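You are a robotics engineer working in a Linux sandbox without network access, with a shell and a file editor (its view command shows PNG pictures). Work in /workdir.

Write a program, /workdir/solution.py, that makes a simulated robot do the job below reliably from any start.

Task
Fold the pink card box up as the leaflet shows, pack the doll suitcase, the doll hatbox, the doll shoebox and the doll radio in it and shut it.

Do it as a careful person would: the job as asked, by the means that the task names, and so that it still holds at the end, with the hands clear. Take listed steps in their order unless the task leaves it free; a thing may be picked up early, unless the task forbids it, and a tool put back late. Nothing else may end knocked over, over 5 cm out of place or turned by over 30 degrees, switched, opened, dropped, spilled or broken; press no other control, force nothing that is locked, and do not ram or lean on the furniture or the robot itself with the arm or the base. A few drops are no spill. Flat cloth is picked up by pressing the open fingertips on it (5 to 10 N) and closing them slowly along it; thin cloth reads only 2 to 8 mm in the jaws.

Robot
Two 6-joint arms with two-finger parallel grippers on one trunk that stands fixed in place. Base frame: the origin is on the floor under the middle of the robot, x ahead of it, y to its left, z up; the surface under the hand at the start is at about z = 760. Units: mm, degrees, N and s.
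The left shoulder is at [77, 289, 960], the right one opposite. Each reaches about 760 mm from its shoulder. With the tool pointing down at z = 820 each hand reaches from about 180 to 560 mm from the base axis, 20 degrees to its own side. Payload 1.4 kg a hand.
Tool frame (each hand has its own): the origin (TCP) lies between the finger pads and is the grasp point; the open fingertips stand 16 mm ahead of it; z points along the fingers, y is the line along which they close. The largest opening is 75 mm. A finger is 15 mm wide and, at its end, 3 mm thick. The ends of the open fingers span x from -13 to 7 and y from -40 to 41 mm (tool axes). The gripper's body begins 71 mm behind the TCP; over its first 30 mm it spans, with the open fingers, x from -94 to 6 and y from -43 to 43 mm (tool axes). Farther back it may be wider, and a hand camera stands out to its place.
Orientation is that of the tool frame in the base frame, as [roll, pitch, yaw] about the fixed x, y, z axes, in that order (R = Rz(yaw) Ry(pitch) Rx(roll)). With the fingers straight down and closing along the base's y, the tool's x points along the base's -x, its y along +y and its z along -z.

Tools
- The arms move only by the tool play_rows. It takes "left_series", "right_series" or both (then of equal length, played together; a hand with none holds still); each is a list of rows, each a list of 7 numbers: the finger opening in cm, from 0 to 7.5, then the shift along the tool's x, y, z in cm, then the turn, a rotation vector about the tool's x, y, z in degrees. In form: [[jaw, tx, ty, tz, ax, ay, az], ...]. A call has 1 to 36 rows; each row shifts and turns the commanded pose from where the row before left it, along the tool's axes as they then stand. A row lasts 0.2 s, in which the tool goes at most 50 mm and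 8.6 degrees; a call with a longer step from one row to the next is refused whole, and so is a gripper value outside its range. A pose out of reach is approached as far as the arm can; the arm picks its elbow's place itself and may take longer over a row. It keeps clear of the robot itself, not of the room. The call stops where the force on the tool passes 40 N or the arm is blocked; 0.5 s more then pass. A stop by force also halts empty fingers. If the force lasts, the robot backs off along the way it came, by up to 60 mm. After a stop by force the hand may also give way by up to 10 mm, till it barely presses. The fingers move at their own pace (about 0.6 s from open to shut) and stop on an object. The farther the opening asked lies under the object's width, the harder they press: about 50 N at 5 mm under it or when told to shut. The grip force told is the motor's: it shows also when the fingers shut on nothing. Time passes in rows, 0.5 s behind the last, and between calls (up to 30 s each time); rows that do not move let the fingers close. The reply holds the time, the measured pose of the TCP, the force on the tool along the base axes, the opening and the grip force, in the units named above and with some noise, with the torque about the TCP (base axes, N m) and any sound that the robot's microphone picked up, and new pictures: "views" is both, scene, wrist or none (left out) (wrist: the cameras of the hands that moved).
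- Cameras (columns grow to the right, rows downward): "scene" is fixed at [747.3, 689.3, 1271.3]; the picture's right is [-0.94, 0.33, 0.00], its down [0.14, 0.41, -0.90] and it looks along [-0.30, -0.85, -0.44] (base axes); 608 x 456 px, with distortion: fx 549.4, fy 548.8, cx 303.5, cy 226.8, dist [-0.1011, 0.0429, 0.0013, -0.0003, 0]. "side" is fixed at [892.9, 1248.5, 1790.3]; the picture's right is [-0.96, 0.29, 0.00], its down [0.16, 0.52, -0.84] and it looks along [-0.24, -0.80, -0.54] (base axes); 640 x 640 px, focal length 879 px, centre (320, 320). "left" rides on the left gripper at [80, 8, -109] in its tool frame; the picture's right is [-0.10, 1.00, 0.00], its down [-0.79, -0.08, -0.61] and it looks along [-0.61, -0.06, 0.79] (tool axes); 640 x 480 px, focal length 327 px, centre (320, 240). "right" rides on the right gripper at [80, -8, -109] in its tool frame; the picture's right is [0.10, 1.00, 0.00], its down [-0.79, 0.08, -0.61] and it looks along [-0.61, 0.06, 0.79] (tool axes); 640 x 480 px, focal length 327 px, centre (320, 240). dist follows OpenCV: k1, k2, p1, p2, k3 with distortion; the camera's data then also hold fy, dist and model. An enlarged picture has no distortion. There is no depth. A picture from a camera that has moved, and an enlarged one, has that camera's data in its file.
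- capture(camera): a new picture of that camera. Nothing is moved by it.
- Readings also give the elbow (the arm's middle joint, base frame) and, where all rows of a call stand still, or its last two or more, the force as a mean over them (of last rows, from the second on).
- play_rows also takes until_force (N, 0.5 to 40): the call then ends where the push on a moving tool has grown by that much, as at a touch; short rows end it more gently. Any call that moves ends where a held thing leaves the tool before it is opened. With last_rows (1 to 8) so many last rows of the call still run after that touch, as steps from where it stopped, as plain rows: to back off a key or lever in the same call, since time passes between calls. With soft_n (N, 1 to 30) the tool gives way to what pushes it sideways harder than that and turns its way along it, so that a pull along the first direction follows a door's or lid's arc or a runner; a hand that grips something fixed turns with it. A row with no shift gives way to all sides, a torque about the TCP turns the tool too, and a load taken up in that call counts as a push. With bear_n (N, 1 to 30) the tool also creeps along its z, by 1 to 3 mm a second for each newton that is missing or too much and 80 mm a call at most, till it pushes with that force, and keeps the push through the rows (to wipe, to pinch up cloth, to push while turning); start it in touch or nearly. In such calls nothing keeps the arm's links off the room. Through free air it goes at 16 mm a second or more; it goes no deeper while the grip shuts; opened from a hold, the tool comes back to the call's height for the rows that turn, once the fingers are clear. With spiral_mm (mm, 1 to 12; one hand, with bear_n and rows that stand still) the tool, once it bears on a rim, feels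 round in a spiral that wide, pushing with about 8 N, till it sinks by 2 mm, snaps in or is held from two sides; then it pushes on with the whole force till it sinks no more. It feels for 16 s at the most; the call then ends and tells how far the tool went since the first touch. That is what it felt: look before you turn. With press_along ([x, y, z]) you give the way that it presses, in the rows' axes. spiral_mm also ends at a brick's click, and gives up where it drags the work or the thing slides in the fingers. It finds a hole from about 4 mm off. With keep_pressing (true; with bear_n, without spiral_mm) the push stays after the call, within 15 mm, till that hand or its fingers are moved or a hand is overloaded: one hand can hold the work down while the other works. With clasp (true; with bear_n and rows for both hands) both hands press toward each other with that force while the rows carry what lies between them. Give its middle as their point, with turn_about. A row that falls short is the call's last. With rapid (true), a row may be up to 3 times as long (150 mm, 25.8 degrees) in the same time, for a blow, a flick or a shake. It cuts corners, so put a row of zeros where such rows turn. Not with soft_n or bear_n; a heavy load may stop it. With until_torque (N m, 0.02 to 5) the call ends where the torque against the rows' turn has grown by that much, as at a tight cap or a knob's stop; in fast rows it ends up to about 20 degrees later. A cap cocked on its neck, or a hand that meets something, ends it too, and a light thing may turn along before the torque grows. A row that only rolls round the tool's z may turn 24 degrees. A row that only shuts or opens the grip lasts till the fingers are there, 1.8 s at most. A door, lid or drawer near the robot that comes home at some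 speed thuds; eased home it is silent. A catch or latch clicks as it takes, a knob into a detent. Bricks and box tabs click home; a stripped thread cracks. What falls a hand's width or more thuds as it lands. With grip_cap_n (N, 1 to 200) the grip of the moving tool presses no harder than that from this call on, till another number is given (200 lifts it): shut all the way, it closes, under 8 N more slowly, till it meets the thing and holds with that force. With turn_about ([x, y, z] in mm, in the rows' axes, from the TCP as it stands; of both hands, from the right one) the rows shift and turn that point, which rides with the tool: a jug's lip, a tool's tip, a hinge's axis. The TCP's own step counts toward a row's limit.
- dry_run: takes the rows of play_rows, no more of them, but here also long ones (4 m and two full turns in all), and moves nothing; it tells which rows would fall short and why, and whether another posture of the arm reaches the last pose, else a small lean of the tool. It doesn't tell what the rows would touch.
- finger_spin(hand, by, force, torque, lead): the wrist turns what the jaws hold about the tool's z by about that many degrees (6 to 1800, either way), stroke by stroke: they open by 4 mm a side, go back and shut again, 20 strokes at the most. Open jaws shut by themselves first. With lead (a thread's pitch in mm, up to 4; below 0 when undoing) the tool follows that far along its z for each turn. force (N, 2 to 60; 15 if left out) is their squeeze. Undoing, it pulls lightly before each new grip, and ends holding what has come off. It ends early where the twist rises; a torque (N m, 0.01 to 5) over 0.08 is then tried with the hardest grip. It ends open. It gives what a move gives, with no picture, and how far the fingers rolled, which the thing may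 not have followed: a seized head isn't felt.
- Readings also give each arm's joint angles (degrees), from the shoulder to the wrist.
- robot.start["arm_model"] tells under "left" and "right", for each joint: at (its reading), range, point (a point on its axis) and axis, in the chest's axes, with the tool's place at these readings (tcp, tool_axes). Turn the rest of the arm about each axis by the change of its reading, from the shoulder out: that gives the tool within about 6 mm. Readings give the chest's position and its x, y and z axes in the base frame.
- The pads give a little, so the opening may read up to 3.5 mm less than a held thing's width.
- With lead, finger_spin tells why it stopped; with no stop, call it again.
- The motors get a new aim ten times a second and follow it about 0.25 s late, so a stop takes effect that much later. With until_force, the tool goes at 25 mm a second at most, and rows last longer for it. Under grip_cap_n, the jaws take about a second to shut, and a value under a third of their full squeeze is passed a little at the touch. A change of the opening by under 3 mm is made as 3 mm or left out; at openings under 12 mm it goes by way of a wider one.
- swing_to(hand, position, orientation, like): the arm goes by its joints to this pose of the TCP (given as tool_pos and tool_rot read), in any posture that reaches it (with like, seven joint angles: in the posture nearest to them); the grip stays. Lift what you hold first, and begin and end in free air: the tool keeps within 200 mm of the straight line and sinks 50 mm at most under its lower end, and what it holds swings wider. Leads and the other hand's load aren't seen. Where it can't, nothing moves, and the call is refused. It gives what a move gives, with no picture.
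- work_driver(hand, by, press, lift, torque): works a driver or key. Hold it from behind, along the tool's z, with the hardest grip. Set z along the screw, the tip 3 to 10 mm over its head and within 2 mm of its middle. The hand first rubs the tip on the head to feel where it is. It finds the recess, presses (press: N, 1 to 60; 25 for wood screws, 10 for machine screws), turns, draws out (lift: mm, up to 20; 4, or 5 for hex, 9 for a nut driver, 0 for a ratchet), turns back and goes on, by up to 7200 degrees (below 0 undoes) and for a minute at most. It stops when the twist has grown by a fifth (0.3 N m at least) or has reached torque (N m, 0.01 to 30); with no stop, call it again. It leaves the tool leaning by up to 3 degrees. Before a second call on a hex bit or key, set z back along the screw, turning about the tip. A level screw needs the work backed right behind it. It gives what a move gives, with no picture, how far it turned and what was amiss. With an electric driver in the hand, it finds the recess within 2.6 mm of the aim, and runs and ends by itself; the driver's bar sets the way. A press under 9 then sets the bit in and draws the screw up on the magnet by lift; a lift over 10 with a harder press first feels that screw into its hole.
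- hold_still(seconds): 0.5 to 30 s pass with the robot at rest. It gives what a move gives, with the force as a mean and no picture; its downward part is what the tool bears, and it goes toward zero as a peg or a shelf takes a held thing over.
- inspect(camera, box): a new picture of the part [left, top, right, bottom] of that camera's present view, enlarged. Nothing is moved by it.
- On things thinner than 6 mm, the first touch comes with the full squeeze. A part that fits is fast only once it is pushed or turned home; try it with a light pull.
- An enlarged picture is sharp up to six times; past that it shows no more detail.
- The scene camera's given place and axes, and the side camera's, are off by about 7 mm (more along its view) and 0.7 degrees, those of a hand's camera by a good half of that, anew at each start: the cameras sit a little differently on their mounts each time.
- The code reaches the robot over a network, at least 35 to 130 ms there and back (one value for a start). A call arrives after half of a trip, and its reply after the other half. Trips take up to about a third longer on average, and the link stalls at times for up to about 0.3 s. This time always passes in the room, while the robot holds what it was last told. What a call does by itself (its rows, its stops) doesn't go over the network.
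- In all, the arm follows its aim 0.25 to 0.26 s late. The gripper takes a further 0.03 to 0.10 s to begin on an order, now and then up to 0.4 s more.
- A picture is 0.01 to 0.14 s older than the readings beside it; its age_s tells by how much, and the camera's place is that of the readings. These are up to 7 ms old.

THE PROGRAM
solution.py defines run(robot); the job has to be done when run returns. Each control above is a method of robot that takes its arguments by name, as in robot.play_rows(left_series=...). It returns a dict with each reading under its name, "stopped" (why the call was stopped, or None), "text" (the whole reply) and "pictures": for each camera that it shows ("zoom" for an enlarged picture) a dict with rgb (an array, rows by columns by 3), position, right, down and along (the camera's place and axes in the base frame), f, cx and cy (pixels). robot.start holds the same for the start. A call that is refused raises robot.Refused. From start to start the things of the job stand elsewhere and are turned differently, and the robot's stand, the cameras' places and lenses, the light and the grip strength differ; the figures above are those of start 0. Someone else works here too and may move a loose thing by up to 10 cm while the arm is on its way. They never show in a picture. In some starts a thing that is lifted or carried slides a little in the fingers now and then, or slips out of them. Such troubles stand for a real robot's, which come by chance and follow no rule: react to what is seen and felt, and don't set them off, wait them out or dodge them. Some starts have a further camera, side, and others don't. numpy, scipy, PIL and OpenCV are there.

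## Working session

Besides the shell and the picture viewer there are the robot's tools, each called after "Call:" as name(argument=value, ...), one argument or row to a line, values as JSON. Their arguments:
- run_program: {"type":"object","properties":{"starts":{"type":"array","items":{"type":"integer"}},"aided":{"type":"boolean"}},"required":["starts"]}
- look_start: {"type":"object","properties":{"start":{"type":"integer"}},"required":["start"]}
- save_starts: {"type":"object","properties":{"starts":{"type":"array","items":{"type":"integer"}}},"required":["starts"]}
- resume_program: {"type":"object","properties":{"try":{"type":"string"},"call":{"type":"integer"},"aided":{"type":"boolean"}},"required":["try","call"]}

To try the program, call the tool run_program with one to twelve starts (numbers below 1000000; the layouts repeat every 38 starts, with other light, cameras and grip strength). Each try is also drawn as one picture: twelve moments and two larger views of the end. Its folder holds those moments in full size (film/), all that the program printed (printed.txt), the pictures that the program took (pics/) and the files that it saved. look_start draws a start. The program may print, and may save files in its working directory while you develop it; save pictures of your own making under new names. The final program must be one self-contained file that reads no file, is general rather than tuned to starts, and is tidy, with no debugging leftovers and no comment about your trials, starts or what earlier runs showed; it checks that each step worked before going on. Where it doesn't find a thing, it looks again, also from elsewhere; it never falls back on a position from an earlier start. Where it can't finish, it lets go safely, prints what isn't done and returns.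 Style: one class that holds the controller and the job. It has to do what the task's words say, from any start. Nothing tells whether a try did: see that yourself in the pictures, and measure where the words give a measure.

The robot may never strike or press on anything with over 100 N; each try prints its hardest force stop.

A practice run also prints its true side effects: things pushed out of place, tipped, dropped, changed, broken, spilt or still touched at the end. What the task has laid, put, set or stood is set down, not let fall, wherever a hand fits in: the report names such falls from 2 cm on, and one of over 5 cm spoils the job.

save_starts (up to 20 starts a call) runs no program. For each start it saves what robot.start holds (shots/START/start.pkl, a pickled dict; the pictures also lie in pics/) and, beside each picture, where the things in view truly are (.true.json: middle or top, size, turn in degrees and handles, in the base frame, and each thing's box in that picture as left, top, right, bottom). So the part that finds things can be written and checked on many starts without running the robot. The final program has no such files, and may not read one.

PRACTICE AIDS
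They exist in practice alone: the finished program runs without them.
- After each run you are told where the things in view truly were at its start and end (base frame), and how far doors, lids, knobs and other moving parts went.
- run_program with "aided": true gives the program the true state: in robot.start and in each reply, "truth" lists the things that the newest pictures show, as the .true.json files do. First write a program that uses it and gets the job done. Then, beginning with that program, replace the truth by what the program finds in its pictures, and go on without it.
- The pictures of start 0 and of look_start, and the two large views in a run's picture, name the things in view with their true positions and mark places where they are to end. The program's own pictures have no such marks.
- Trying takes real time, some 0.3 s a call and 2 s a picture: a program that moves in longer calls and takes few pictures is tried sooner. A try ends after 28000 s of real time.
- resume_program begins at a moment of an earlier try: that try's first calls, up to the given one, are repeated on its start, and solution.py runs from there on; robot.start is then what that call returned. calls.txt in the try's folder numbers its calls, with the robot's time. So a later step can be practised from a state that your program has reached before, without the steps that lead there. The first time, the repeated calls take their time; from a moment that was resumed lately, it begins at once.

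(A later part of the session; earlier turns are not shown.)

```bash
cd /workdir/src; sed -n 1,490p c_job.py
```

```text
    # ------------------------------------------------------------ choosing poses

    def options(self, hand, move, count):
        """The best of a move's variants that this hand can do: their numbers, joint readings and merits."""
        move.axes = np.broadcast_to(move.axes, move.places.shape + (3,))
        q, room = self.joints(hand, move.places, move.axes)
        room = room.min(1)
        merit, reached = move.merit + .3 * np.minimum(room, 18), np.nonzero(room > 5)[0]
        for failed in self.failed[hand]:
            merit -= 7 * np.exp(-((q[:, 1] - failed) ** 2).sum(1) / 40 ** 2)
        for k, load in getattr(move, 'loads', {}).items():
            extra = self.push(hand, q[reached, k], load)
            give = shift_by(hand, q[reached, k], extra) / GIVE
            merit[reached] -= 12 * np.maximum(give - .8, 0)
            room[reached] *= (give < 1.3) & (joint_room(q[reached, k] + extra) > 2)
        order, slacks = np.argsort(self.random.normal(size=len(room)) * (1 + count / 50) - merit), np.full(len(room), 8.)
        order, found = order[room[order] > 5], np.zeros(0, int)
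        for first in range(0, min(len(order), 1500), 4 * count):
            keep = order[first:first + 4 * count]
            for k, (jaw, shape) in enumerate(zip(move.jaws, move.shapes)):
                if len(keep):
                    gaps = self.gaps(hand, q[keep, k], jaw, shape, skip=('arm', *move.skip))
                    slack = np.min([gap for name, gap in gaps.items() if name not in move.touch], 0)
                    slacks[keep] = np.minimum(slacks[keep], slack)
                    keep = keep[(slack > 1.5) & (np.min(list(gaps.values()), 0) > -3)]
            for k, load in getattr(move, 'loads', {}).items():
                keep = keep[self.beam_gap(hand, q[keep, k] + self.push(hand, q[keep, k], load)) > 4]
            if hasattr(move, 'beside'):
                apart = self.apart(hand, q[keep, -3:, None], 0, move.beside, 74).min((1, 2))
                merit[keep] += .3 * np.minimum(apart - 20, 0)
                keep = keep[apart > -15]
            found = np.r_[found, keep]
            if len(found) >= count:
                break
        merit += .5 * (slacks - 8)
        found = found[np.argsort(-merit[found])][:count]
        return found, q[found], merit[found]

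    def pins(self, region):
        """A move in which the shut fingers come down between two corners, on flat card or on the front wall's top."""
        axes = self.leans(50, 9000 if region == RIM else 2500)
        spots = np.c_[self.random.uniform(*region, (len(axes), 2)), np.full(len(axes), 51. if region == RIM else 3.)]
        tips = foremost(axes, -Z) + np.outer(-2 * np.sign(axes[:, 2, 1]), Y)
        under = [name for name in NAMES if panel_gap(self.shape(), name, spots).min() < 8 and (region == RIM or abs(self.angle(name)) < 20)]
        merit = -.1 * acos(-axes[:, 2, 2]) - .02 * np.linalg.norm(spots[:, :2] - np.mean(region, 0), axis=1)
        return SimpleNamespace(places=(spots - apply(axes, tips))[:, None] + [30 * Z, 0 * Z], axes=axes[:, None].repeat(2, 1),
                               merit=merit, jaws=[0, 0], touch=('table', *under), skip=(), spot=spots, tip=tips)

    def holds(self, move):
        """Ways to hold the box down in a move's region, while it goes through its shapes."""
        held = move.shapes[:getattr(move, 'release', None)]
        shapes = [self.shape(), *held[::-max(1, len(held) // 5)]]
        keys, ways = np.minimum(range(len(shapes)), 1), [self.pins(move.region)]
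        if self.hold and np.array_equal(np.clip(self.hold.spot[:2], *move.region), self.hold.spot[:2]):
            ways.insert(0, varied(self.hold, merit=np.array([6.]), places=self.hold.places[None], axes=self.hold.axes[None], kept=True))
        return [varied(way, places=way.places[:, keys], axes=way.axes[:, keys], shapes=shapes, jaws=0 * keys, loads={1: move.press})
                for way in ways]

    def card_clear(self, poses, move):
        """For each pose of the box, whether the card that a move raises stays clear of the things around."""
        points, now = np.array([card_points(shape) for shape in move.shapes[::-2]]), card_points(self.shape())
        points = points[points[..., 2] > now[:, 2] + 12][::3]
        return (self.field[cells(in_room(poses, points))] > 0).all(1)

    def choose(self, moves):
        """The best hand and variant among some moves, its joint readings, and the other hand's hold if one is needed."""
        @lru_cache(None)
        def helps(hand, k):
            ways = [way for way in self.holds(moves[k]) if getattr(way, 'hand', hand) == hand]
            return [(way, *self.options(hand, way, 200 // len(ways))) for way in ways]

        @lru_cache(None)
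        def sequels(hand, k):
            return self.options(hand, moves[k].sequel, 60)[1]

        choices, best = [], (-np.inf,)
        for k, move in enumerate(moves):
            for hand in [*getattr(move, 'hands', SIDE)] * int(self.card_clear(self.x[None, BOX], move)[0]):
                choices += [(merit, hand, k, number, q) for number, q, merit in zip(*self.options(hand, move, 24))]
        for merit, hand, k, number, q in sorted(choices, key=lambda choice: -choice[0]):
            move, other = moves[k], OTHER[hand]
            if not hasattr(move, 'region'):
                return hand, variant(move, number), q, None
            if hasattr(move, 'sequel') and (self.apart(hand, q[-3:-1, None, None], 74, sequels(other, k), 0).min((0, 2)) > 8).sum() < 4:
                continue
            for way, held, held_q, held_merit in helps(other, k):
                both = merit + held_merit + 4
                if hasattr(move, 'out'):
                    both -= .1 * abs(np.cross(np.reshape(way.spot, (-1, 3))[held] - move.places[number, 1], move.out)[:, 2])
                both = self.side_by_side(hand, move, q, held_q, both, best[0] + 1)
                if both.max(initial=-np.inf) > best[0]:
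                    hold = self.hold if hasattr(way, 'kept') else varied(variant(way, held[both.argmax()]), hand=other)
                    best = both.max(), hand, variant(move, number), q, hold
        if len(best) == 1:
            raise OutOfReach('no pose of the arms reaches the place')
        return best[1:]

    def side_by_side(self, hand, move, q, held_q, merit, least):
        """The merits of holds during a move, lowered where the arms come close; holds under the least are ruled out.
        The robot also keeps apart the poses that the arms are sent to in order to push."""
        held_q = np.concatenate([held_q[:, :2], held_q[:, 1:2] + self.push(OTHER[hand], held_q[:, 1:2], move.press)], 1)
        last = getattr(move, 'release', len(q)) - 1
        poses = [(k, q[k], 0) for k in (0, *range(last, 0, -2))] + \
                [(k, q[k] + self.push(hand, q[k], load), 5) for k, load in getattr(move, 'loads', {}).items()]
        lowered = merit.copy()
        for k, pose, ease in poses:
            rest = lowered > least
            if rest.any():
                apart = (self.apart(hand, pose, move.jaws[k], held_q[rest][:, [1, 2] if k else [0, 0]], 0) + [ease, 5]).min(1)
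                lowered[rest] = np.where(apart > 5, np.minimum(lowered[rest], merit[rest] - 4 + .2 * apart), -np.inf)
        return np.where(lowered > least, lowered, -np.inf)

    def arrange(self, moves):
        """Chooses a hand and a variant among some moves, holds the box with the other hand if the move asks for
        that, and brings the hand to the move's first pose."""
        hand, move, q, hold = self.choose(moves)
        self.failed[hand].append(q[1])
        self.bent.update(self.unsure)
        ends = {hand: (q[0], move.jaws[0])}
        if hold is None or hold is not self.hold:
            self.unpin()
            if hold:
                ends[hold.hand] = self.joints(hold.hand, hold.places[0], hold.axes[0])[0], 0
                self.failed[hold.hand].append(ends[hold.hand][0])
            elif self.apart(hand, q, 75, self.reading(OTHER[hand]), 75).min() < 25:
                ends[OTHER[hand]] = PARK, self.jaw[OTHER[hand]]
        self.bring(ends)
        self.confirm(*self.unsure)
        if hold:
            self.pin(hold, move.press)
        return hand, move

    def confirm(self, *names):
        """Makes sure that the box and these of its creases are still as they were when a move was planned."""
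        pose, angles = self.x[BOX], self.angles()
        quality, _ = self.update(self.snapshots(), [], names)
        if quality < 0 or (abs(self.x[BOX] - pose) > [9, 9, 4]).any() or abs(self.angles() - angles).max() > 12:
            raise Moved("the box isn't as it was")

    def bring(self, ends, margin=10):
        """Takes the hands to their joint readings and openings, one after the other, parking one if it is in the way."""
        orders = [[(hand, *ends[hand]) for hand in order] for order in permutations(ends)]
        parked = {hand: (hand, PARK, self.jaw[hand]) for hand in ends}
        orders += [[parked[order[-1][0]], *order] for order in orders] + \
                  [[parked[step[0]] for step in order] + order for order in orders if len(order) > 1]
        for (more, tries), order in product(((12, 0), (12, 60), (0, 60), (0, 400)), orders):
            state, ways = {hand: (self.reading(hand), self.opening(hand)) for hand in SIDE}, []
            for hand, end, jaw in order:
                opening, other = max(jaw, state[hand][1]), state[OTHER[hand]]
                up, down = (self.raised(hand, q, opening, other) for q in (state[hand][0], end))
                way = self.apart(hand, end, opening, *other) > 3 and self.way_between(hand, up, down, opening, margin + more, other, tries)
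                if not way:
                    break
                state[hand] = end, jaw
                ways.append([up, *way, end])
            else:
                for (hand, _, jaw), way in zip(order, ways):
                    self.travel(hand, way, jaw)
                return
        raise Trouble('the arms find no free way')

    def pin(self, hold, press):
        """Presses the box on the table with a force."""
        hand, place, tip = hold.hand, hold.places[1], hold.tip
        if not self.hold:
            place = place + self.lead(hand, [place + 9 * Z], [0 * Z], tip) * [1, 1, .5]
            self.follow(hand, [place - Z] * 3, forces=[-2 * Z, press * Z * .6, press], tip=tip, step=6)
        if np.linalg.norm(self.force[hand] - press) > 1:
            self.follow(hand, self.tool(hand, self.goal[hand])[0], forces=press, tip=tip)
        self.hold, hold.press = hold, press
        if self.point(hand, tip)[2] < hold.spot[2] - 14 + .7 * press[2]:
            raise Trouble('the fingers slipped off the wall')

    def unpin(self):
        hold, self.hold = self.hold, None
        if hold:
            place = self.tool(hold.hand, self.goal[hold.hand])[0]
            self.follow(hold.hand, [place, place + 33 * Z], tip=hold.tip, step=9)

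    # ------------------------------------------------------------ folding

    def upright(self, across, lean, pitch=35, count=1500):
        """Tool axes whose fingers close along a level direction and lean toward it, and the finger on that side."""
        side = self.random.choice([-1., 1.], count)
        y = np.outer(side, across)
        pitches = self.random.uniform(-pitch, pitch, count)
        axes = about(np.cross(Z, across), self.random.uniform(*lean, count)) @ about(across, pitches) @ \
            np.stack([np.cross(y, -Z), y, 0 * y - Z], -1)
        return axes, side, -.1 * abs(pitches)

    def edge_stroke(self, name, top, press=0, back=30, lean=6):
        """A move in which the outer finger's pad leads a panel's free edge from the table up and over. Then it goes back
        beyond the upright; from 27 mm on, the inner finger draws the panel with it."""
        (_, point, axis, *_), (length, along, region) = PANELS[name], STROKES[name]
        out, angles = np.cross(Z, axis), np.r_[0, 0, np.linspace(np.clip(self.angle(name), 8, 60), 78, 6), 90, 103, 120, 135, 150, 176]
        angles = np.r_[angles[angles < top - 4], top]
        axes, side, merit = self.upright(out, (lean - 2, lean + 2))
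        jaws = np.interp(angles, [45, 90], [60, 30])
        tips = foremost(axes, -Z)[:, None] + np.multiply.outer(np.outer(side, jaws / 2), Y)
        shift = self.random.uniform(*along, len(axes))
        radial, normal = (np.outer(f(angles), out) + np.outer(g(angles), Z) for f, g in ((cos, sin), (sin, lambda a: -cos(a))))
        path = point + 1.5 * normal + radial * np.where(angles < 82, length, length - 11)[:, None] \
            - np.outer(np.where(angles < 82, np.minimum(length * sin(angles), 7 + angles / 10), 0), Z + .1 * out)
        path[:2] += [5 * out + 30 * Z, 5 * out]
        return SimpleNamespace(places=path + np.outer(shift, abs(axis))[:, None] - apply(axes[:, None], tips), axes=axes[:, None],
                               jaws=jaws, tips=tips, shapes=[self.shape()] * 2 + [self.shape(**{name: a}) for a in angles[2:]],
                               merit=merit - .03 * abs(shift - np.mean(along)), touch=('table', PANELS[name][0], 'base'),
                               skip=[other for other in NAMES if name in carriers(other)], angles=angles[2:], out=out, length=length,
                               name=name, region=region, press=TORQUE / length * out - 24 * Z, squash=press, back=back,
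                               loads={1: -2.1 * TORQUE / length * out, 4: -2 * TORQUE / length * out, -1: -.8 * press * Z})

    def lift_edge(self, hand, move):
        """Lifts a panel that lies flat by the friction of a fingertip on its edge."""
        out, tip, length, angle, force = move.out, move.tips[0], move.length, 0, np.linalg.norm(move.loads[1])
        self.follow(hand, move.places[1] - [0 * Z, Z], move.axes[1], forces=[0 * Z, -2.5 * Z], tip=tip, step=5)
        self.follow(hand, self.stay(hand), forces=-force * out - DOWNF * Z, tip=tip)
        start, hinge = self.stay(hand), self.point(hand, tip) - length * out
        for goal in range(12, 80, 9):
            ahead, along, normal = about(np.cross(out, Z), np.array([goal, angle + 4, angle + 94])) @ out
            self.follow(hand, start + length * (ahead - out), forces=TORQUE / length * min(angle / 14 + .5, 1) * normal - force * along, tip=tip, step=2)
            spoke = self.point(hand, tip) - hinge
            angle = atan2(spoke[2], spoke @ out)
            if angle > 34 or spoke @ along < length - 12:
                break
        self.follow(hand, [self.stay(hand) + 6 * Z, move.places[0] + 20 * Z + 4 * out], move.axes[1], tip=tip, step=6)

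    def squash(self, hand, move):
        """Presses a panel that leans inward as far down as it goes, by force and not by way."""
        tip, axes = move.tips[-1], move.axes[-1]
        for share in (.3, .5, .75, 1, 1, 1):
            spoke = self.point(hand, tip) - PANELS[move.name][1]
            angle = 90 + atan2(-spoke @ move.out, spoke[2])
< truncated lines 234-275 >
...er a wall's edge, take it by its faces and go with it through these shapes.
        With pivot, the wall may do some of its turning between the pads."""
        (ends, inward), k, side = GRIPS[name], NUMBER[name], self.random.choice([-1., 1.], count)
        slants, share = self.random.uniform(-slant, slant, count), self.random.random(count)
        y, z = np.outer(side, Z), apply(about(Z, slants), inward)
        axes, shapes = np.stack([np.cross(y, z), y, z], -1), [self.shape()] * 2 + shapes
        turns, shifts = np.array([s[0][k] for s in shapes]), np.array([s[1][k] for s in shapes])
        places = (ends[0] + np.outer(share, np.subtract(ends[1], ends[0])))[:, None] - np.eye(len(shapes))[0, :, None] * 45 * z[:, None]
        slip = pivot * self.random.random(count)
        swings = turn(np.multiply.outer(-slip, turn_of(turns @ turns[0].T))) @ turns if pivot else turns
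        return SimpleNamespace(places=apply(turns, places) + shifts, axes=swings @ axes[:, None], shapes=shapes,
                               jaws=[opening] * 2 + [3] * (len(shapes) - 2), merit=-.06 * abs(slants) - 2 * abs(share - .5) - 3 * slip,
                               touch=(), skip=(name, 'top', 'inner', 'earL', 'earR') if name == 'front' else (name,), **more)

    def take(self, hand, move, force=200):
        self.follow(hand, move.places[1], move.axes[1], step=7)
        return self.clamp(hand, 0, force)

    def let_go(self, hand, opening=36, way=45):
        place, axes = self.tool(hand, self.goal[hand])
        self.clamp(hand, opening)
        self.follow(hand, place - way * axes[:, 2], step=8)

    def ajar_moves(self, name, tries):
        """Moves that bend a crease of flat card: the rest of the blank is tipped up by a wall that stands while
        the panel is held down, or a fingertip lifts the panel's edge."""
        (region, walls), top, moves = TIPPING[name], min(46 + 6 * tries, 64), []
        shapes = [self.shape(name, **{name: a}) for a in np.linspace(0, top, 5)[1:]]
        for move in [self.grip(wall, shapes, 45) for wall in walls if self.angle(wall) > 70]:
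            lever = np.linalg.norm(move.places[:, 3] - move.places[:, 2], axis=1) / np.radians(top / 4)
            moves.append(varied(move, name=name, region=region, press=-22 * Z, action=self.tip, lever=lever,
                                merit=move.merit - .15 * np.maximum(min(100, lever.max()) - lever, 0)))
        if name in STROKES and (name.startswith('side') or tries > 1):
            move = self.edge_stroke(name, 45, lean=LEAN)
            push = -min(3 + .3 * tries, 3.6) * TORQUE / move.length * move.out
            moves.append(varied(move, action=self.lift_edge, merit=move.merit - 12, loads={1: push, -1: push}, press=-.5 * push - 31 * Z))
        return moves

    def tip(self, hand, move):
        self.take(hand, move)
        self.follow(hand, move.places[2:], move.axes[2:], forces=(.5 + TORQUE / move.lever) * unit(np.diff(move.places[1:], axis=0)), step=6)
        self.follow(hand, move.places[-2:0:-1], move.axes[-2:0:-1], step=8)
        self.let_go(hand)
        self.unpin()

    def set_ajar(self, moves, _):
        """Bends a panel's crease so far that it stays off the table."""
        hand, move = self.arrange(moves)
        move.action(hand, move)
        self.look(**{move.name: 10})

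    def touching(self, name, spots, shapes, axes, side=0):
        """Where a fingertip is when its finger just touches a panel's outer face, over these spots of the panel and
        in these shapes, and the points of the panel that it touches. Side names the finger, or is 0 for both."""
        balls, k = hand_balls(0), NUMBER[name]
        finger = balls[(balls[:, 3] == 0) & (balls[:, 2] > -46), :3] - TIP
        mine = np.outer(np.broadcast_to(side, len(axes)), finger[:, 1]) >= 0
        axes, tips, contacts = np.broadcast_to(axes, (len(axes), len(shapes), 3, 3)), [], []
        for i, ((x, y, gap), (turns, shifts)) in enumerate(zip(spots, shapes)):
            flat = finger @ np.swapaxes(axes[:, i], 1, 2) @ turns[k] + [x, y, 0]
            first = np.where((outside(name, flat) < 0) & mine, flat[..., 2], -99).argmax(1)
            contacts.append(flat[np.arange(len(flat)), first])
            tips.append(turns[k] @ [x, y, 0] + shifts[k] - np.outer(contacts[-1][:, 2] + gap, turns[k][:, 2]))
        return np.stack(tips, 1), np.stack(contacts, 1)

    def ear_move(self, name):
        """A move that swings an ear in and pinches it on its side. Unless the other ear props the side, it is
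        pushed near its foot, or the side would tip in and the ear's corner catch on the floor."""
        (sx, sy), wall, start = np.sign(PANELS[name][3][0]), PANELS[name][0], min(self.angle(name), 70)
        propped = max(self.angle(ear + name[-1]) for ear in ('ear', 'rear') if ear != name[:-1]) > 70
        angles = np.r_[start, start, [a for a in (-20, 5, 30, 55, 80, 105, 130, 155, 180) if a > start + 5]]
        heights = np.interp(angles, [80, 130], [28 if propped else 18, 33])
        spots = np.c_[sx * (96.5 + heights), sy * np.interp(angles, [55, 130], [112, 104]), np.r_[12, 12, 0 * angles[3:], -6]]
        shapes = [self.shape(**{name: a, wall: np.interp(a, [30, 105], [88, 92])}) for a in angles]
        axes, side, merit = self.upright(-sx * X, (0, 0), 45, 2000)
        twist = self.random.uniform(-1, 1, (len(axes), 3)) * [20, 25, 50] * self.random.random((len(axes), 1))
        axes = turn(twist[:, None] * np.interp(angles, [30, 105], [1, 0])[:, None]) @ axes[:, None]
        tips, contacts = self.touching(name, spots, shapes, axes, side)
        high, far = (abs(contacts[..., :2]) - [96.5, 68.3]).T
        tipping = (high / np.maximum(far, 1))[(angles > 0) & (angles < 100)].mean(0)
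        merit = .6 * merit - (4 if propped else 20) * tipping - .02 * np.linalg.norm(twist, axis=1)
        jaws = np.clip(98 - sx * tips[..., 0] + np.interp(angles, [30, 55, 80, 180], [-50, -20, 12, -4]), 0, 75)
        places = tips - apply(axes, finger_tip(side[:, None], jaws))
        places[:, 0] += (68 - heights[0]) * Z
        forces = 2 * np.c_[-sx * cos(angles), -sy * sin(angles), 0 * angles] * (angles < 170)[:, None]
        return SimpleNamespace(places=places, axes=axes, openings=jaws, jaws=np.median(jaws, 0), shapes=shapes, merit=merit,
                               touch=(wall,), skip=(name,), forces=forces, name=name, propped=propped,
                               region=np.add(((-70, -75), (70, 75)), (0, 25 * sy)).tolist(), press=-20 * Z)

    def fold_ear(self, moves, _):
        """Folds an ear so far that it springs back to square."""
        hand, move = self.arrange(moves)
        self.follow(hand, move.places[1], move.axes[1], move.openings[1], step=9)
        self.follow(hand, move.places[2:], move.axes[2:], move.openings[2:], move.forces[2:], step=6)
        place = move.places[-1] * [0, 1, 1] + np.sign(move.places[-1, 0]) * (89 if move.propped else 96) * X
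        self.follow(hand, [place, place + 36 * Z], jaws=12, step=6)
        self.look(**{move.name: 90})

    def steer(self, hand, move, keys):
        """Follows some of a move's poses one by one, and learns how much of its forces the card really takes."""
        forces, share = move.forces, 1
        for k in keys:
            self.follow(hand, move.places[k], move.axes[k], move.jaws[k], share * forces[k], step=5)
            (place, axes), (goal, goal_axes) = self.tool(hand), self.tool(hand, self.goal[hand])
            aside, aside_axes = self.tool(hand, self.goal[hand] + self.push(hand, self.goal[hand], forces[k]))
            ahead, given = (forces[k] @ (p + a @ TIP - goal - goal_axes @ TIP) for p, a in ((place, axes), (aside, aside_axes)))
            share = np.clip(share - .8 * ahead / given, .5, 1.7)
            self.trace('share', share)

    def roll_move(self):
        """A move in which one fingertip stands the front wall up and rolls its top and the inner wall over the
        ears, while the other finger comes down outside the front wall. A wall that has been rolled before is
        stood up by the outer finger. A key holds the inner fingertip's y and z, the opening, the lean, three creases
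        and the force along y and z."""
        axes, side, merit = self.upright(-Y, (-3, 3), 25)
        keys, bends = [], (self.angle('top'), self.angle('inner'))
        curl, steep = sum(bends), np.interp(sum(bends), [55, 100], [40, 20])
        slope = np.array([cos(steep), sin(steep)])
        for a in np.linspace(min(self.angle('front') + .5 * curl * (curl < 30), 50), 88, 6):
            force = np.interp(a, [15, 45], [5.5, 2]), np.interp(a, [15, 45, 88], [1.5, .6, 0])
            if curl < 30:
                keys.append((-75.5 - 101.4 * cos(a), max(101.4 * sin(a) - np.interp(a, [40, 88], [13, 22]), 2), 0, 12, a, 0, 0, *force))
            elif curl < 55:
                keys.append((*self.on_panel('inner', -152, 2, front=a)[1:], 0, 12, a, *bends, *force))
            else:
                keys.append((*75 * slope + [-73 - 52 * cos(a), 48 * sin(a) - 5], 75, steep, a, *bends, 4, 0))
        for least, room, lean in ((25, -20, 14), (45, 0, 16), (65, 15, 18), (85, 18, 20), (105, 12, 20), (118, 2, 14)):
            a = np.clip(curl, least, 118)
            top = min(a - 12, 90)
            _, y, z = self.on_panel('inner', -154.4, 2 * (a < 90), front=90, top=top, inner=a - top)
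            keys.append((y, z, max(y + 73 + room, 0) / cos(lean), lean, 90, top, a - top, 5 * max(cos(a), 0), -np.interp(a, [85, 118], [5.5, 8]) * sin(a)))
            if curl >= 55 and least < 80:
                keys[-1] = (*52 * slope + [-73, 44], 52, steep, 90, *bends, 4, 0)
        y, z, *rest = keys[0]
        keys = np.array([(y - 14, z + 35 + 15 * (curl > 30), *rest), (y - 14, z, *rest), *keys, (-39, 22, 34, 4, 90, 90, 48, 2, -8),
                         (-39, 5, 34, 0, 90, 90, 56, 2, -7), (-39, 75, 34, 0, 90, 90, 90, 0, 0)])
        axes = about(X, keys[:, 3]) @ axes[:, None]
        tips = foremost(axes[:, -1], -Z)[:, None] - np.multiply.outer(np.outer(side, keys[:, 2] / 2), Y)
        shift = self.random.uniform(-45, 45, len(axes))
        places = np.c_[0 * keys[:, 0], keys[:, :2]] + np.outer(shift, X)[:, None] - apply(axes, tips)
        return SimpleNamespace(places=places, axes=axes, jaws=keys[:, 2], merit=1.5 * merit - .05 * abs(shift), touch=('table',),
                               shapes=[self.shape(front=a, top=b, inner=c) for a, b, c in keys[:, 4:7]], skip=('front', 'top', 'inner'),
                               forces=np.c_[0 * keys[:, 0], keys[:, 7:]], seat=places[:, -1] - [0, 11.5, 75], loads={12: -8 * Z, -2: -25 * Z},
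                               region=((-70, 25 if curl >= 55 else 5), (70, 60)), press=-22 * Z)

    def roll_front(self, moves, _):
        """Rolls the front wall over the ears and seats its tabs."""
        hand, move = self.arrange(moves)
        if hasattr(move, 'forces'):
            self.follow(hand, move.places[1], move.axes[1], step=7)
            self.follow(hand, move.places[2:8], move.axes[2:8], move.jaws[2:8], move.forces[2:8], step=6)
            self.x[CREASES] = self.angles(front=85)
            self.update(self.snapshots(), ['front'], [])
            if self.angle('front') < 55:
                raise Trouble("the front wall didn't come up")
            self.steer(hand, move, range(8, 13))
            self.follow(hand, move.places[13:16], move.axes[13:16], move.jaws[13:16], move.forces[13:16])
        self.seat_tabs(hand, move.seat)

    def seat_tabs(self, hand, seat):
        """Pinches the inner wall against the front wall and draws it down with a light grip, until its tabs click.
        At the seat the fingertips would stand on the table between the two."""
        for height in (14, 8, 18, 12):
            self.follow(hand, seat + [0, 8, height])
            self.trace('pinch', self.clamp(hand, 0))
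            if self.opening(hand) < 11.3:
                break
            self.clamp(hand, self.opening(hand) + 18)
        for grip in (12, 12, 15, 10):
            if self.clicks > 1 or not 6 < self.clamp(hand, 0) < 13:
                break
            self.clamp(hand, 0, grip)
            with suppress(Stopped):
                self.follow(hand, [self.stay(hand)] * 3, forces=np.outer([-8, -16, -25], Z))
            self.follow(hand, self.stay(hand))
            if self.clicks < 2:
                self.clamp(hand, 15)
                self.lead(hand, [seat + 20 * Z], [0 * Z], TIP)
        self.clamp(hand, self.opening(hand) + 19)
        self.follow(hand, seat + [[0, 2, 16], [0, 0, 70]], step=6)
        self.look(**dict(front=90, top=81, inner=99, earL=90, earR=90, sideL=91, sideR=91) if self.clicks > 1 else dict(front=55, top=55, inner=62))

    def tab_move(self):
        """A move in which the fingers come down on both sides of the rolled front wall."""
        axes, _, merit = self.upright(-Y, (-3, 3), 30)
        shift = self.random.uniform(-40, 40, len(axes))
        seats = np.outer(shift, X) - 67.5 * Y - apply(axes, foremost(axes, -Z))
        return SimpleNamespace(places=seats[:, None] + [[0, 8, 80], [0, 8, 6]], axes=axes[:, None], jaws=[36, 36], shapes=[self.shape()] * 2,
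                               seat=seats, loads={1: -23 * Z}, merit=merit - .05 * abs(shift), touch=('base',), skip=('front', 'top', 'inner', 'earL', 'earR'))

    @staticmethod
    def prods(axes, direction, least, best):
        """Those of some tool axes in which the shut fingers' tip goes ahead in a level direction, with the tip, the lean
        of the fingers' leading face and a merit."""
        balls, tips = hand_balls(0), foremost(axes, unit(direction - .5 * Z))
        finger = np.float32(balls[(balls[:, 3] == 0) & (balls[:, 2] < -10), :3])
        behind, above = (np.float32(way) @ finger.T - np.float32(way * tips).sum(1)[:, None] for way in (-direction @ axes, Z @ axes))
        lean = atan2(behind, above).min(1)
        good = (lean > least) & (above.min(1) > 0)
        return axes[good], tips[good], lean[good], -.08 * abs(lean[good] - best) - .06 * acos(-axes[good, 2, 2])

    def back_moves(self, top=88):
        """Moves that lift the lid by a wing, in line with the back wall."""
        backs, lids = np.linspace(self.angle('back'), top, 7)[1:], [self.angle('lid') / 2 + 3] + [6] * 5
        shapes = [self.shape(back=a, lid=b) for a, b in zip(backs, lids)]
        return [self.grip(name, shapes, 50, pivot=True, region=MIDDLE, press=-16 * Z) for name in ('wingL', 'wingR')]

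    def break_back(self, moves, _):
        """Lifts the lid and lets it come back, so that it stays ajar."""
        hand, move = self.arrange(moves)
        self.take(hand, move, 12)
        self.follow(hand, move.places[2:], move.axes[2:], forces=[1.7 * turns[NUMBER['lid']][:, 2] for turns, _ in move.shapes[2:]], step=7)
        self.follow(hand, move.places[-2:3:-1], move.axes[-2:3:-1], step=8)
        self.let_go(hand)
        self.look(back=28, lid=2)
```

```bash
cd /workdir/src; sed -n 490,800p c_job.py
```

```text
    def on_panel(self, name, y, gap=0., **creases):
        """A point over the middle of a panel's outer face, after changes of the creases."""
        turns, shifts = self.shape(**creases)
        return turns[NUMBER[name]] @ [0, y, -gap] + shifts[NUMBER[name]]

    def lid_move(self):
        """A move in which the shut fingertips go under the lid's end and lead it over. Then they open and stand on it.
        The rear one presses the box down at the lid's crease, and the hand turns about that to shut the lid."""
        slopes, backs, rest = np.array([AJAR, AJAR, 82, 95]), np.linspace(self.angle('back'), 88, 5), self.angle('lid')
        axes = about(X, AJAR - 90) @ about(Z, self.random.uniform(-40, 40, 2500)) @ self.upright(Y, (0, 0), 40, 2500)[0]
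        axes, tips, lean, merit = self.prods(axes, -Y, 4, 20)
        back, lid, inward = np.array([(backs[0], rest, 22)] * 3 + [(a, max(rest, 10), 24) for a in backs[1:]] +
                                     [(90, max(rest, b), c) for b, c in ((27, 32), (40, 45), (52, 58))], float).T
        total = back + lid
        along, normal = np.c_[0 * back, cos(total), sin(total)], np.c_[0 * back, -sin(total), cos(total)]
        corner = 71.5 * Y + 1.5 * Z + 48 * np.c_[0 * back, cos(back), sin(back)] + 135.5 * along - 3.5 * normal
        corner[:2] += [(16 + 40 * max(cos(total[0] + self.angle('flap')), 0)) * Y + 15 * Z, 14 * Y]
        slope, shift = np.minimum(lean[:, None], 90 - total), self.random.uniform(-25, 25, len(axes))
        places = corner - inward[:, None] * np.stack([0 * slope, sin(slope), cos(slope)], -1) - apply(axes, tips)[:, None]
        forces = (normal + np.outer(np.clip(total - 110, 0, 15) / -30, [1, 1, 1]) * along) * (TORQUE / (135 - inward))[:, None]
        sole, stride = foremost(axes, -about(X, AJAR - 90) @ Z), np.outer(38 * np.sign(axes[:, 1, 1]), Y)
        turned = about(X, slopes - AJAR) @ axes[:, None]
        spots = np.array([self.on_panel('lid', 129.5, gap, back=89, lid=a) for a, gap in zip(slopes, (5, 0, 0, 0))])
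        stances = spots + (2 * apply(axes, stride) * X)[:, None] - apply(turned, (sole + stride)[:, None])
        return SimpleNamespace(places=np.concatenate([places, stances], 1) + np.outer(shift, X)[:, None], tip=tips, heel=sole + stride, toe=sole - stride,
                               axes=np.concatenate([axes[:, None].repeat(len(back), 1), turned], 1), jaws=np.r_[0 * back, [74] * 4],
                               shapes=[self.shape(back=a, lid=b) for a, b in zip([*back, 89, 89, 89, 89], [*lid, AJAR - 4, *slopes[1:]])],
                               merit=merit - .04 * abs(shift), touch=('lid', 'flap', 'back'), skip=(), region=RIM, press=3 * Y - 16 * Z,
                               forces=forces, release=len(back) + 2, loads={-2: -20 * Z}, sequel=self.tuck_move(AJAR))

    def tuck_move(self, lid):
        """A move in which the upright fingers' face carries the flap's edge over the front wall."""
        axes, tips, lean, merit = (part[:2500] for part in self.prods(self.leans(58, 20000), Y, 2, 9))
        rest = min(self.angle('flap'), 75)
        flaps = np.r_[rest, rest, np.linspace(rest, 113, 5)]
        shapes = [self.shape(back=89, lid=lid, flap=a) for a in flaps]
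        edges = np.array([self.on_panel('flap', 293.5, back=89, lid=lid, flap=a) for a in flaps])
        edges[:2] += [-30 * Y + 15 * Z, -14 * Y]
        depths, shift = np.minimum(edges[:, 2] - 58, 21), self.random.uniform(-40, 40, len(axes))
        places = edges + (np.outer(shift, X) - apply(axes, tips))[:, None] + depths[:, None] * (np.outer(np.tan(np.radians(lean)), Y) - Z)[:, None]
        turns, bending = np.array([turns[NUMBER['flap']] for turns, _ in shapes]), TORQUE / 40 * np.sqrt((flaps - rest) / (113 - rest))
        forces = bending[:, None] * turns[:, :, 2] - (2 + bending * np.interp(flaps, [55, 75, 90, 113], [1, .6, .2, -.2]))[:, None] * turns[:, :, 1]
        return SimpleNamespace(places=places, axes=axes[:, None], tip=tips, jaws=0 * flaps, shapes=shapes, lean=lean,
                               forces=forces * np.interp(flaps, [80, 113], [1, .7])[:, None], touch=('top', 'inner', 'lid'), skip=('flap',),
                               merit=merit - .03 * abs(shift) - .5 * np.maximum(lean - 16, 0))

    def stand(self, hand, move, key, force):
        """Takes the hand that stands on the lid to one of its poses, and gives the lid's angle that the hand shows."""
        self.follow(hand, move.places[key], move.axes[key], forces=force, tip=.7 * move.heel + .3 * move.toe, step=5)
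        _, y, z = self.point(hand, move.toe) - self.point(hand, move.heel)
        self.trace('stand', round(atan2(-y, z)), self.point(hand, move.heel), self.point(hand, move.toe))
        return atan2(-y, z)

    def step_on(self, hand, move):
        """Sets the rear finger down on the lid, close to its crease and yet safely on it. Gives the move as it had to be shifted."""
        _, along, normal = about(X, AJAR - 90).T
        spot = move.places[-3] + move.axes[-3] @ move.heel
        for _ in range(6):
            self.follow(hand, move.places[-3] - 2 * normal, move.axes[-3], forces=-2.5 * normal, tip=move.toe)
            self.x[CREASES] = self.angles(back=89, lid=self.stand(hand, move, -3, -2 * Y - 9 * Z))
            miss = (spot - self.point(hand, move.heel)) @ along
            if abs(miss) < 3:
                return move
            self.follow(hand, move.places[-4] + 5 * normal, move.axes[-4], forces=-2 * normal, tip=move.toe)
            move = varied(move, places=move.places + .9 * miss * along)
            self.follow(hand, move.places[-4] + 3 * normal, forces=-2 * normal, tip=move.toe)
        raise Trouble('the hand finds no footing on the lid')

    def lid_seen(self):
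        """The angle at which pictures show the lid, with the back wall upright."""
        self.update(self.snapshots(), ['lid', 'flap'], [])
        return self.angle('back') + self.angle('lid') - 89

    def tuck_flap(self, hand, move):
        """While a hand stands on the lid, the other bends the flap in and keeps it so until it has gone down behind the front wall."""
        other, press, stances = OTHER[hand], -4.5 * Y - 20 * Z, self.joints(hand, move.places[-3:-1], move.axes[-3:-1])[0]
        tuck = varied(self.tuck_move(np.clip(max(self.stand(hand, move, -3, -1.5 * Y - 5 * Z), self.lid_seen()) - 1, 58, 68)),
                      beside=np.r_[stances, stances + self.push(hand, stances, press, move.heel)])
        numbers, q, _ = self.options(other, tuck, 24)
        if not len(numbers):
            raise Trouble("the other hand doesn't reach the flap")
        tuck = variant(tuck, numbers[0])
        self.failed[other].append(q[0, 1])
        self.bring({other: (q[0, 0], 0)})
        self.update(self.snapshots(), [], [])
        lag = self.lead(other, tuck.places[1:2], [0 * Z], tuck.tip) * [0, 0, 1]
        for k in range(2, len(tuck.places) - 1):
            self.follow(other, tuck.places[k] + lag, forces=tuck.forces[k], tip=tuck.tip)
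            if k == 3:
                self.stand(hand, move, -3, press + 6 * Z)
        with suppress(Stopped):
            lag = self.lead(other, tuck.places[-1:], tuck.forces[-1:], tuck.tip, offset=lag)
            self.follow(other, tuck.places[-1] + lag, forces=tuck.forces[-1] + 2 * Z, tip=tuck.tip)
            if self.point(other, tuck.tip)[1] > (tuck.places[-1] + tuck.axes[-1] @ tuck.tip)[1] - 8:
                self.stand(hand, move, -2, press)
        place = self.stay(other)
        lift = max(66 - self.point(other, tuck.tip)[2], 5) * (Z - sin(tuck.lean) * Y) - 4 * Y
        self.lead(other, [place + lift], [2 * Z], tuck.tip)
        self.follow(other, [self.stay(other) - 20 * Y + 5 * Z, place + 40 * Z - 55 * Y], tip=tuck.tip, step=7)

    def shut_lid(self, moves, _):
        """One hand brings the lid over and stands on it. The other, which held the box until then, tucks the flap in.
        Behind the front wall, the flap springs against it and holds the lid."""
        hand, move = self.arrange(moves)
        self.follow(hand, move.places[1], move.axes[1], tip=move.tip, step=8)
        self.follow(hand, move.places[2:-4], forces=move.forces[2:], tip=move.tip, step=6)
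        self.follow(hand, move.places[-4], jaws=74, forces=move.forces[-1], tip=move.toe, step=5)
        self.x[CREASES] = self.angles(back=89, lid=AJAR - 4)
        if (move.places[-4] - self.tool(hand)[0]) @ unit(move.forces[-1]) > 22:
            self.follow(hand, move.places[-5::-1], jaws=0, tip=move.tip, step=6)
            raise Trouble("the lid doesn't go between the walls")
        self.update(self.snapshots(), [], ['lid'])
        move = self.step_on(hand, move)
        hold, self.hold = self.hold, None
        self.follow(hold.hand, hold.places[1] + [0 * Z, 8 * Z - 4 * Y, 25 * Z - 50 * Y], tip=hold.tip, step=7)
        for _ in range(4):
            self.tuck_flap(hand, move)
            self.follow(hand, move.places[-4], move.axes[-4], forces=move.forces[-1], tip=move.toe, step=5)
            if self.lid_seen() > 77:
                self.x[CREASES] = self.angles(flap=90)
                self.stand(hand, move, -2, -9 * Z)
                self.stand(hand, move, -1, -15 * Z)
                break
            move = self.step_on(hand, move)
        self.leave_lid(hand)

    def leave_lid(self, hand):
        """Lifts the hand off the lid, and looks whether the lid stays shut with the hands clear."""
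        self.follow(hand, self.stay(hand) + [0 * Z, 50 * Z], step=6)
        self.look(back=88, lid=93)
        self.bring({hand: (PARK, 75) for hand in SIDE})
        self.look(back=88, lid=93)

    def press_move(self):
        """A move in which the shut fingers press home a lid whose flap is in."""
        axes = self.leans(40, 2500)
        tips = foremost(axes, -Z)
        return SimpleNamespace(places=[[0, -30, 100], [0, -30, 52]] - apply(axes, tips)[:, None], axes=axes[:, None], tip=tips, jaws=[0, 0],
                               shapes=[self.shape(), self.shape(back=88, lid=95)], merit=-.1 * acos(-axes[:, 2, 2]), touch=('lid',), skip=())

    def press_lid(self, moves, _):
        hand, move = self.arrange(moves)
        self.follow(hand, move.places[[1, 1]], forces=[-3 * Z, -9 * Z], tip=move.tip)
        self.leave_lid(hand)

    # ------------------------------------------------------------ packing

    def item_frame(self, name):
        """An item's axes and the middle of its foot, in the box frame."""
        (axes, origin), pose = self.box_frame(), self.items[name]
        return about(Z, pose[2] - self.x[2]), (np.r_[pose[:2], TABLE + pose[3]] - origin) @ axes

    def put(self, name, foot, yaw):
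        """Takes it that an item stands at a pose of the box frame."""
        self.items[name] = np.r_[in_room(self.x[None, BOX], foot[None])[0, 0, :2], yaw + self.x[2], foot[2]]

    def packed(self, name):
        axes, foot = self.item_frame(name)
        points = (item_outline(name) @ axes.T + foot)[:, :2]
        return abs(np.clip(points, *STOWAGE + [[0, 0], [0, 4]]) - points).max() < 5

    def picks(self, name, count=4000):
        """Moves in which a hand takes an item from where it lies. Their grips are tool poses in the item's frame."""
        (axes, foot), size, moves = self.item_frame(name), ITEMS[name][0], []
        for yaw, width in ((0, size[1]), (90, size[0])):
            yaws = self.random.uniform(0, 360, count) if name == 'hatbox' else yaw + self.random.choice([0., 180.], count)
            pitches, rolls = self.random.uniform(-45, 45, count), self.random.uniform(-11, 11, count) * self.random.random(count)
            tools = about(Z, yaws) @ about(Y, pitches) @ about(X, rolls) @ DOWN
            heights = 3.5 + abs(sin(rolls)) * (width / 2 + 12) - apply(tools, foremost(tools, -Z))[:, 2]
            grips, jaws = apply(tools, [1, 0, -9]) * [1, 1, 0] + np.outer(heights, Z), np.minimum(width + np.array([30, 30, 20, 10, 2]), 75)
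            moves.append(SimpleNamespace(
                places=np.stack([grips + 35 * (Z - tools[..., 2])] + 4 * [grips], 1) @ axes.T + foot, axes=(axes @ tools)[:, None],
                jaws=jaws, shapes=[self.shape()] * 5, touch=(), skip=(name, 'low things'), grip=grips, tool=tools,
                merit=-.08 * abs(pitches) - .2 * abs(rolls) - max(width - 50, 0) / 3, width=width))
        return moves

    def lays(self, name, feet, yaws, merit, touch, count=1500):
        """Moves that set an item down at one of some poses of the box frame, in a grip that can take it up."""
        moves = []
        for pick, hand in product(self.picks(name), SIDE):
            numbers, _, merits = self.options(hand, pick, 60)
            if len(numbers) > 2 and len(feet):
                which, pose = self.random.integers(len(numbers), size=count), self.random.integers(len(feet), size=count)
                grips, tools, turns = pick.grip[numbers[which]], pick.tool[numbers[which]], about(Z, yaws[pose])
                places = (apply(turns, grips) + feet[pose])[:, None] + [68 * Z, 0 * Z]
                moves.append(varied(pick, places=places, axes=(turns @ tools)[:, None], jaws=[pick.width + 12] * 2, hands=[hand],
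                                    merit=merits[which] + merit[pose], grip=grips, tool=tools, foot=feet[pose], yaw=yaws[pose],
                                    wide=pick.jaws[0], item=name, touch=touch))
        return moves

    def rake_moves(self, name):
        """Moves in which the shut fingers press on an item and draw it toward the near part of the place where the items lay."""
        pose, (axes, origin), tools = self.items[name], self.box_frame(), self.leans(66, 30000)
        way = np.r_[self.home + 35 * unit(arm_foot(min(SIDE, key=lambda hand: -SIDE[hand] * pose[1]))[:2] - self.home) - pose[:2], 0]
        way *= min(1, 60 / np.linalg.norm(way))
        swept, tips = item_points(name, pose) + np.multiply.outer([.5, 1], way)[:, None], foremost(tools, -Z)
        if np.linalg.norm(way) < 15 or min(self.item_gap(other, swept).min() for other in self.items if other != name) < 2:
            return []
        top = self.item_frame(name)[1] + ITEMS[name][0][2] * Z
        places = top + np.outer([0, 0, 1, 1], way @ axes) + np.outer([30, 0, 0, 30], Z) - apply(tools, tips)[:, None]
        return [SimpleNamespace(places=places, axes=tools[:, None], tip=tips, jaws=[0] * 4, shapes=[self.shape()] * 4, touch=(), skip=(name,),
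                                merit=-.1 * acos(-tools[:, 2, 2]), item=name, way=way, anywhere=True)]

    def rake(self, moves):
        """Draws an item nearer."""
        hand, move = self.arrange(moves)
        name, pose = move.item, self.items[move.item]
        self.spot(name, hand)
        places = move.places + np.r_[self.items[name][:2] - pose[:2], 0] @ self.box_frame()[0]
        if np.linalg.norm(places[0] - move.places[0]) > 15:
            raise Moved(f'the {name} has moved')
        places[1:3] += self.lead(hand, [places[1] + 9 * Z], [0 * Z], move.tip) * [1, 1, .5]
        self.follow(hand, places[[1, 1, 2]], forces=np.outer([0, 1, 2], unit(places[2] - places[1])) - np.outer([2, 5, 5], Z), tip=move.tip)
        self.follow(hand, [self.stay(hand), places[3]], tip=move.tip, step=6)
        self.items[name] = self.items[name] + np.r_[move.way / 2, 0]
        self.spot(name, hand)

    def pack_moves(self, name, count=6000):
        """Moves that set an item down in a free corner of the box or, failing that, on one that is packed."""
        packed = [other for other in self.items if other != name and self.packed(other)]
        feet = np.c_[self.random.uniform(*STOWAGE + [[15], [-15]], (count, 2)), np.full(count, 3.5)]
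        for k, other in enumerate(packed):
            feet[k:60:len(packed)] = self.item_frame(other)[1] + (ITEMS[other][0][2] + 1) * Z
        yaws = 90 * self.random.integers(4, size=count) + self.random.normal(0, 12 if name != 'hatbox' else 45, count)
        points, stacked = item_outline(name) @ about(Z, -yaws) + feet[:, None], feet[:, 2] > 10
        walls = np.minimum(points[..., :2] - STOWAGE[0], STOWAGE[1] - points[..., :2]).min(1)
        others = np.min([self.item_gap(other, in_room(self.x[None, BOX], points)[0]).min(1) for other in self.items if other != name], 0)
        good = (walls.min(1) > 0) & (others > np.where(stacked, 0, 5)) & (feet[:, 2] < 28)
        merit = .3 * np.minimum(others, 14) - (.4 - .1 * len(packed)) * abs(walls - 8).sum(1) + .3 * np.minimum(walls, 8).sum(1) - 14 * stacked
        return self.lays(name, feet[good], yaws[good], merit[good], packed) or self.rake_moves(name)

    def spot(self, name, hand):
        """Looks for an item near where it should be, and then everywhere."""
        picture = self.shoot(hand)
        self.study(picture)
        views = [self.view(picture)]
        if not any(self.fit_item(name, views, self.items[name], reach) for reach in (45, 130)):
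            self.seek(name)
            raise Moved(f'the {name} was not in its place')

    def seek(self, name):
        pictures = []
        for count in (2, 4, 6):
            pictures += self.survey(count)
            if self.find_items([name], pictures):
                return
        raise GivenUp(f"the {name} isn't to be seen")

    def carry(self, moves):
        """Takes an item up and sets it down elsewhere."""
        hand, move, q, _ = self.choose(moves)
        name, pose = move.item, self.items[move.item]

        def pick():
            axes, foot = self.item_frame(name)
            return np.array([move.grip + 35 * (Z - move.tool[:, 2]), move.grip]) @ axes.T + foot, axes @ move.tool

        def holding():
            return abs(self.opening(hand) - move.width) < 9

        def set_down(places, axes):
            self.follow(hand, places[0], axes, step=6)
            places = places + self.lead(hand, places[:1], [0 * Z], TIP) * [1, 1, 0]
            self.follow(hand, places[1], step=6)
            self.clamp(hand, move.jaws[1])
            self.follow(hand, places[0], step=8)

        self.unpin()
        places, axes = pick()
        self.bring({hand: (self.joints(hand, places[0], axes)[0], move.wide), OTHER[hand]: (PARK, 75)})
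        for _ in range(2):
            self.spot(name, hand)
            if (abs(self.items[name] - pose)[:3] > [20, 20, 15]).any():
                raise Moved(f'the {name} has moved')
            places, axes = pick()
            self.follow(hand, places[0], axes, step=6)
        offset = self.lead(hand, [.35 * places[0] + .65 * places[1]], [0 * Z], TIP)
        self.lead(hand, places[1:], [0 * Z], TIP, offset=offset)
        if self.tool(hand)[0][2] < places[1, 2] + 6:
            self.clamp(hand, 0, 14)
        if not holding():
            self.clamp(hand, min(self.opening(hand) + 8, 75))
            self.follow(hand, places[0], step=8)
            self.spot(name, hand)
            raise Trouble(f'the fingers missed the {name}')
        try:
            self.follow(hand, [places[1] + 20 * Z, places[0]], step=7)
            self.bring({hand: (q[0], 0)}, margin=20)
            self.confirm()
            set_down(move.places, move.axes[0])
        except Trouble:
            if holding():
                places, axes = pick()
                self.bring({hand: (self.joints(hand, places[0], axes)[0], 0)}, margin=20)
                set_down(places, axes)
            else:
                self.fallen.add(name)
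                self.withdraw()
                self.seek(name)
            raise
        self.fallen.discard(name)
        self.put(name, move.foot, move.yaw)
        self.spot(name, hand)

    # ------------------------------------------------------------ making room

    def wall_grips(self, shapes):
        """Moves in which a hand takes the box by a wall that stands, and goes with it through these shapes."""
        return [self.grip(name, shapes, 65) for name in ('sideL', 'sideR', 'front') if self.angle(name) > 70]
```

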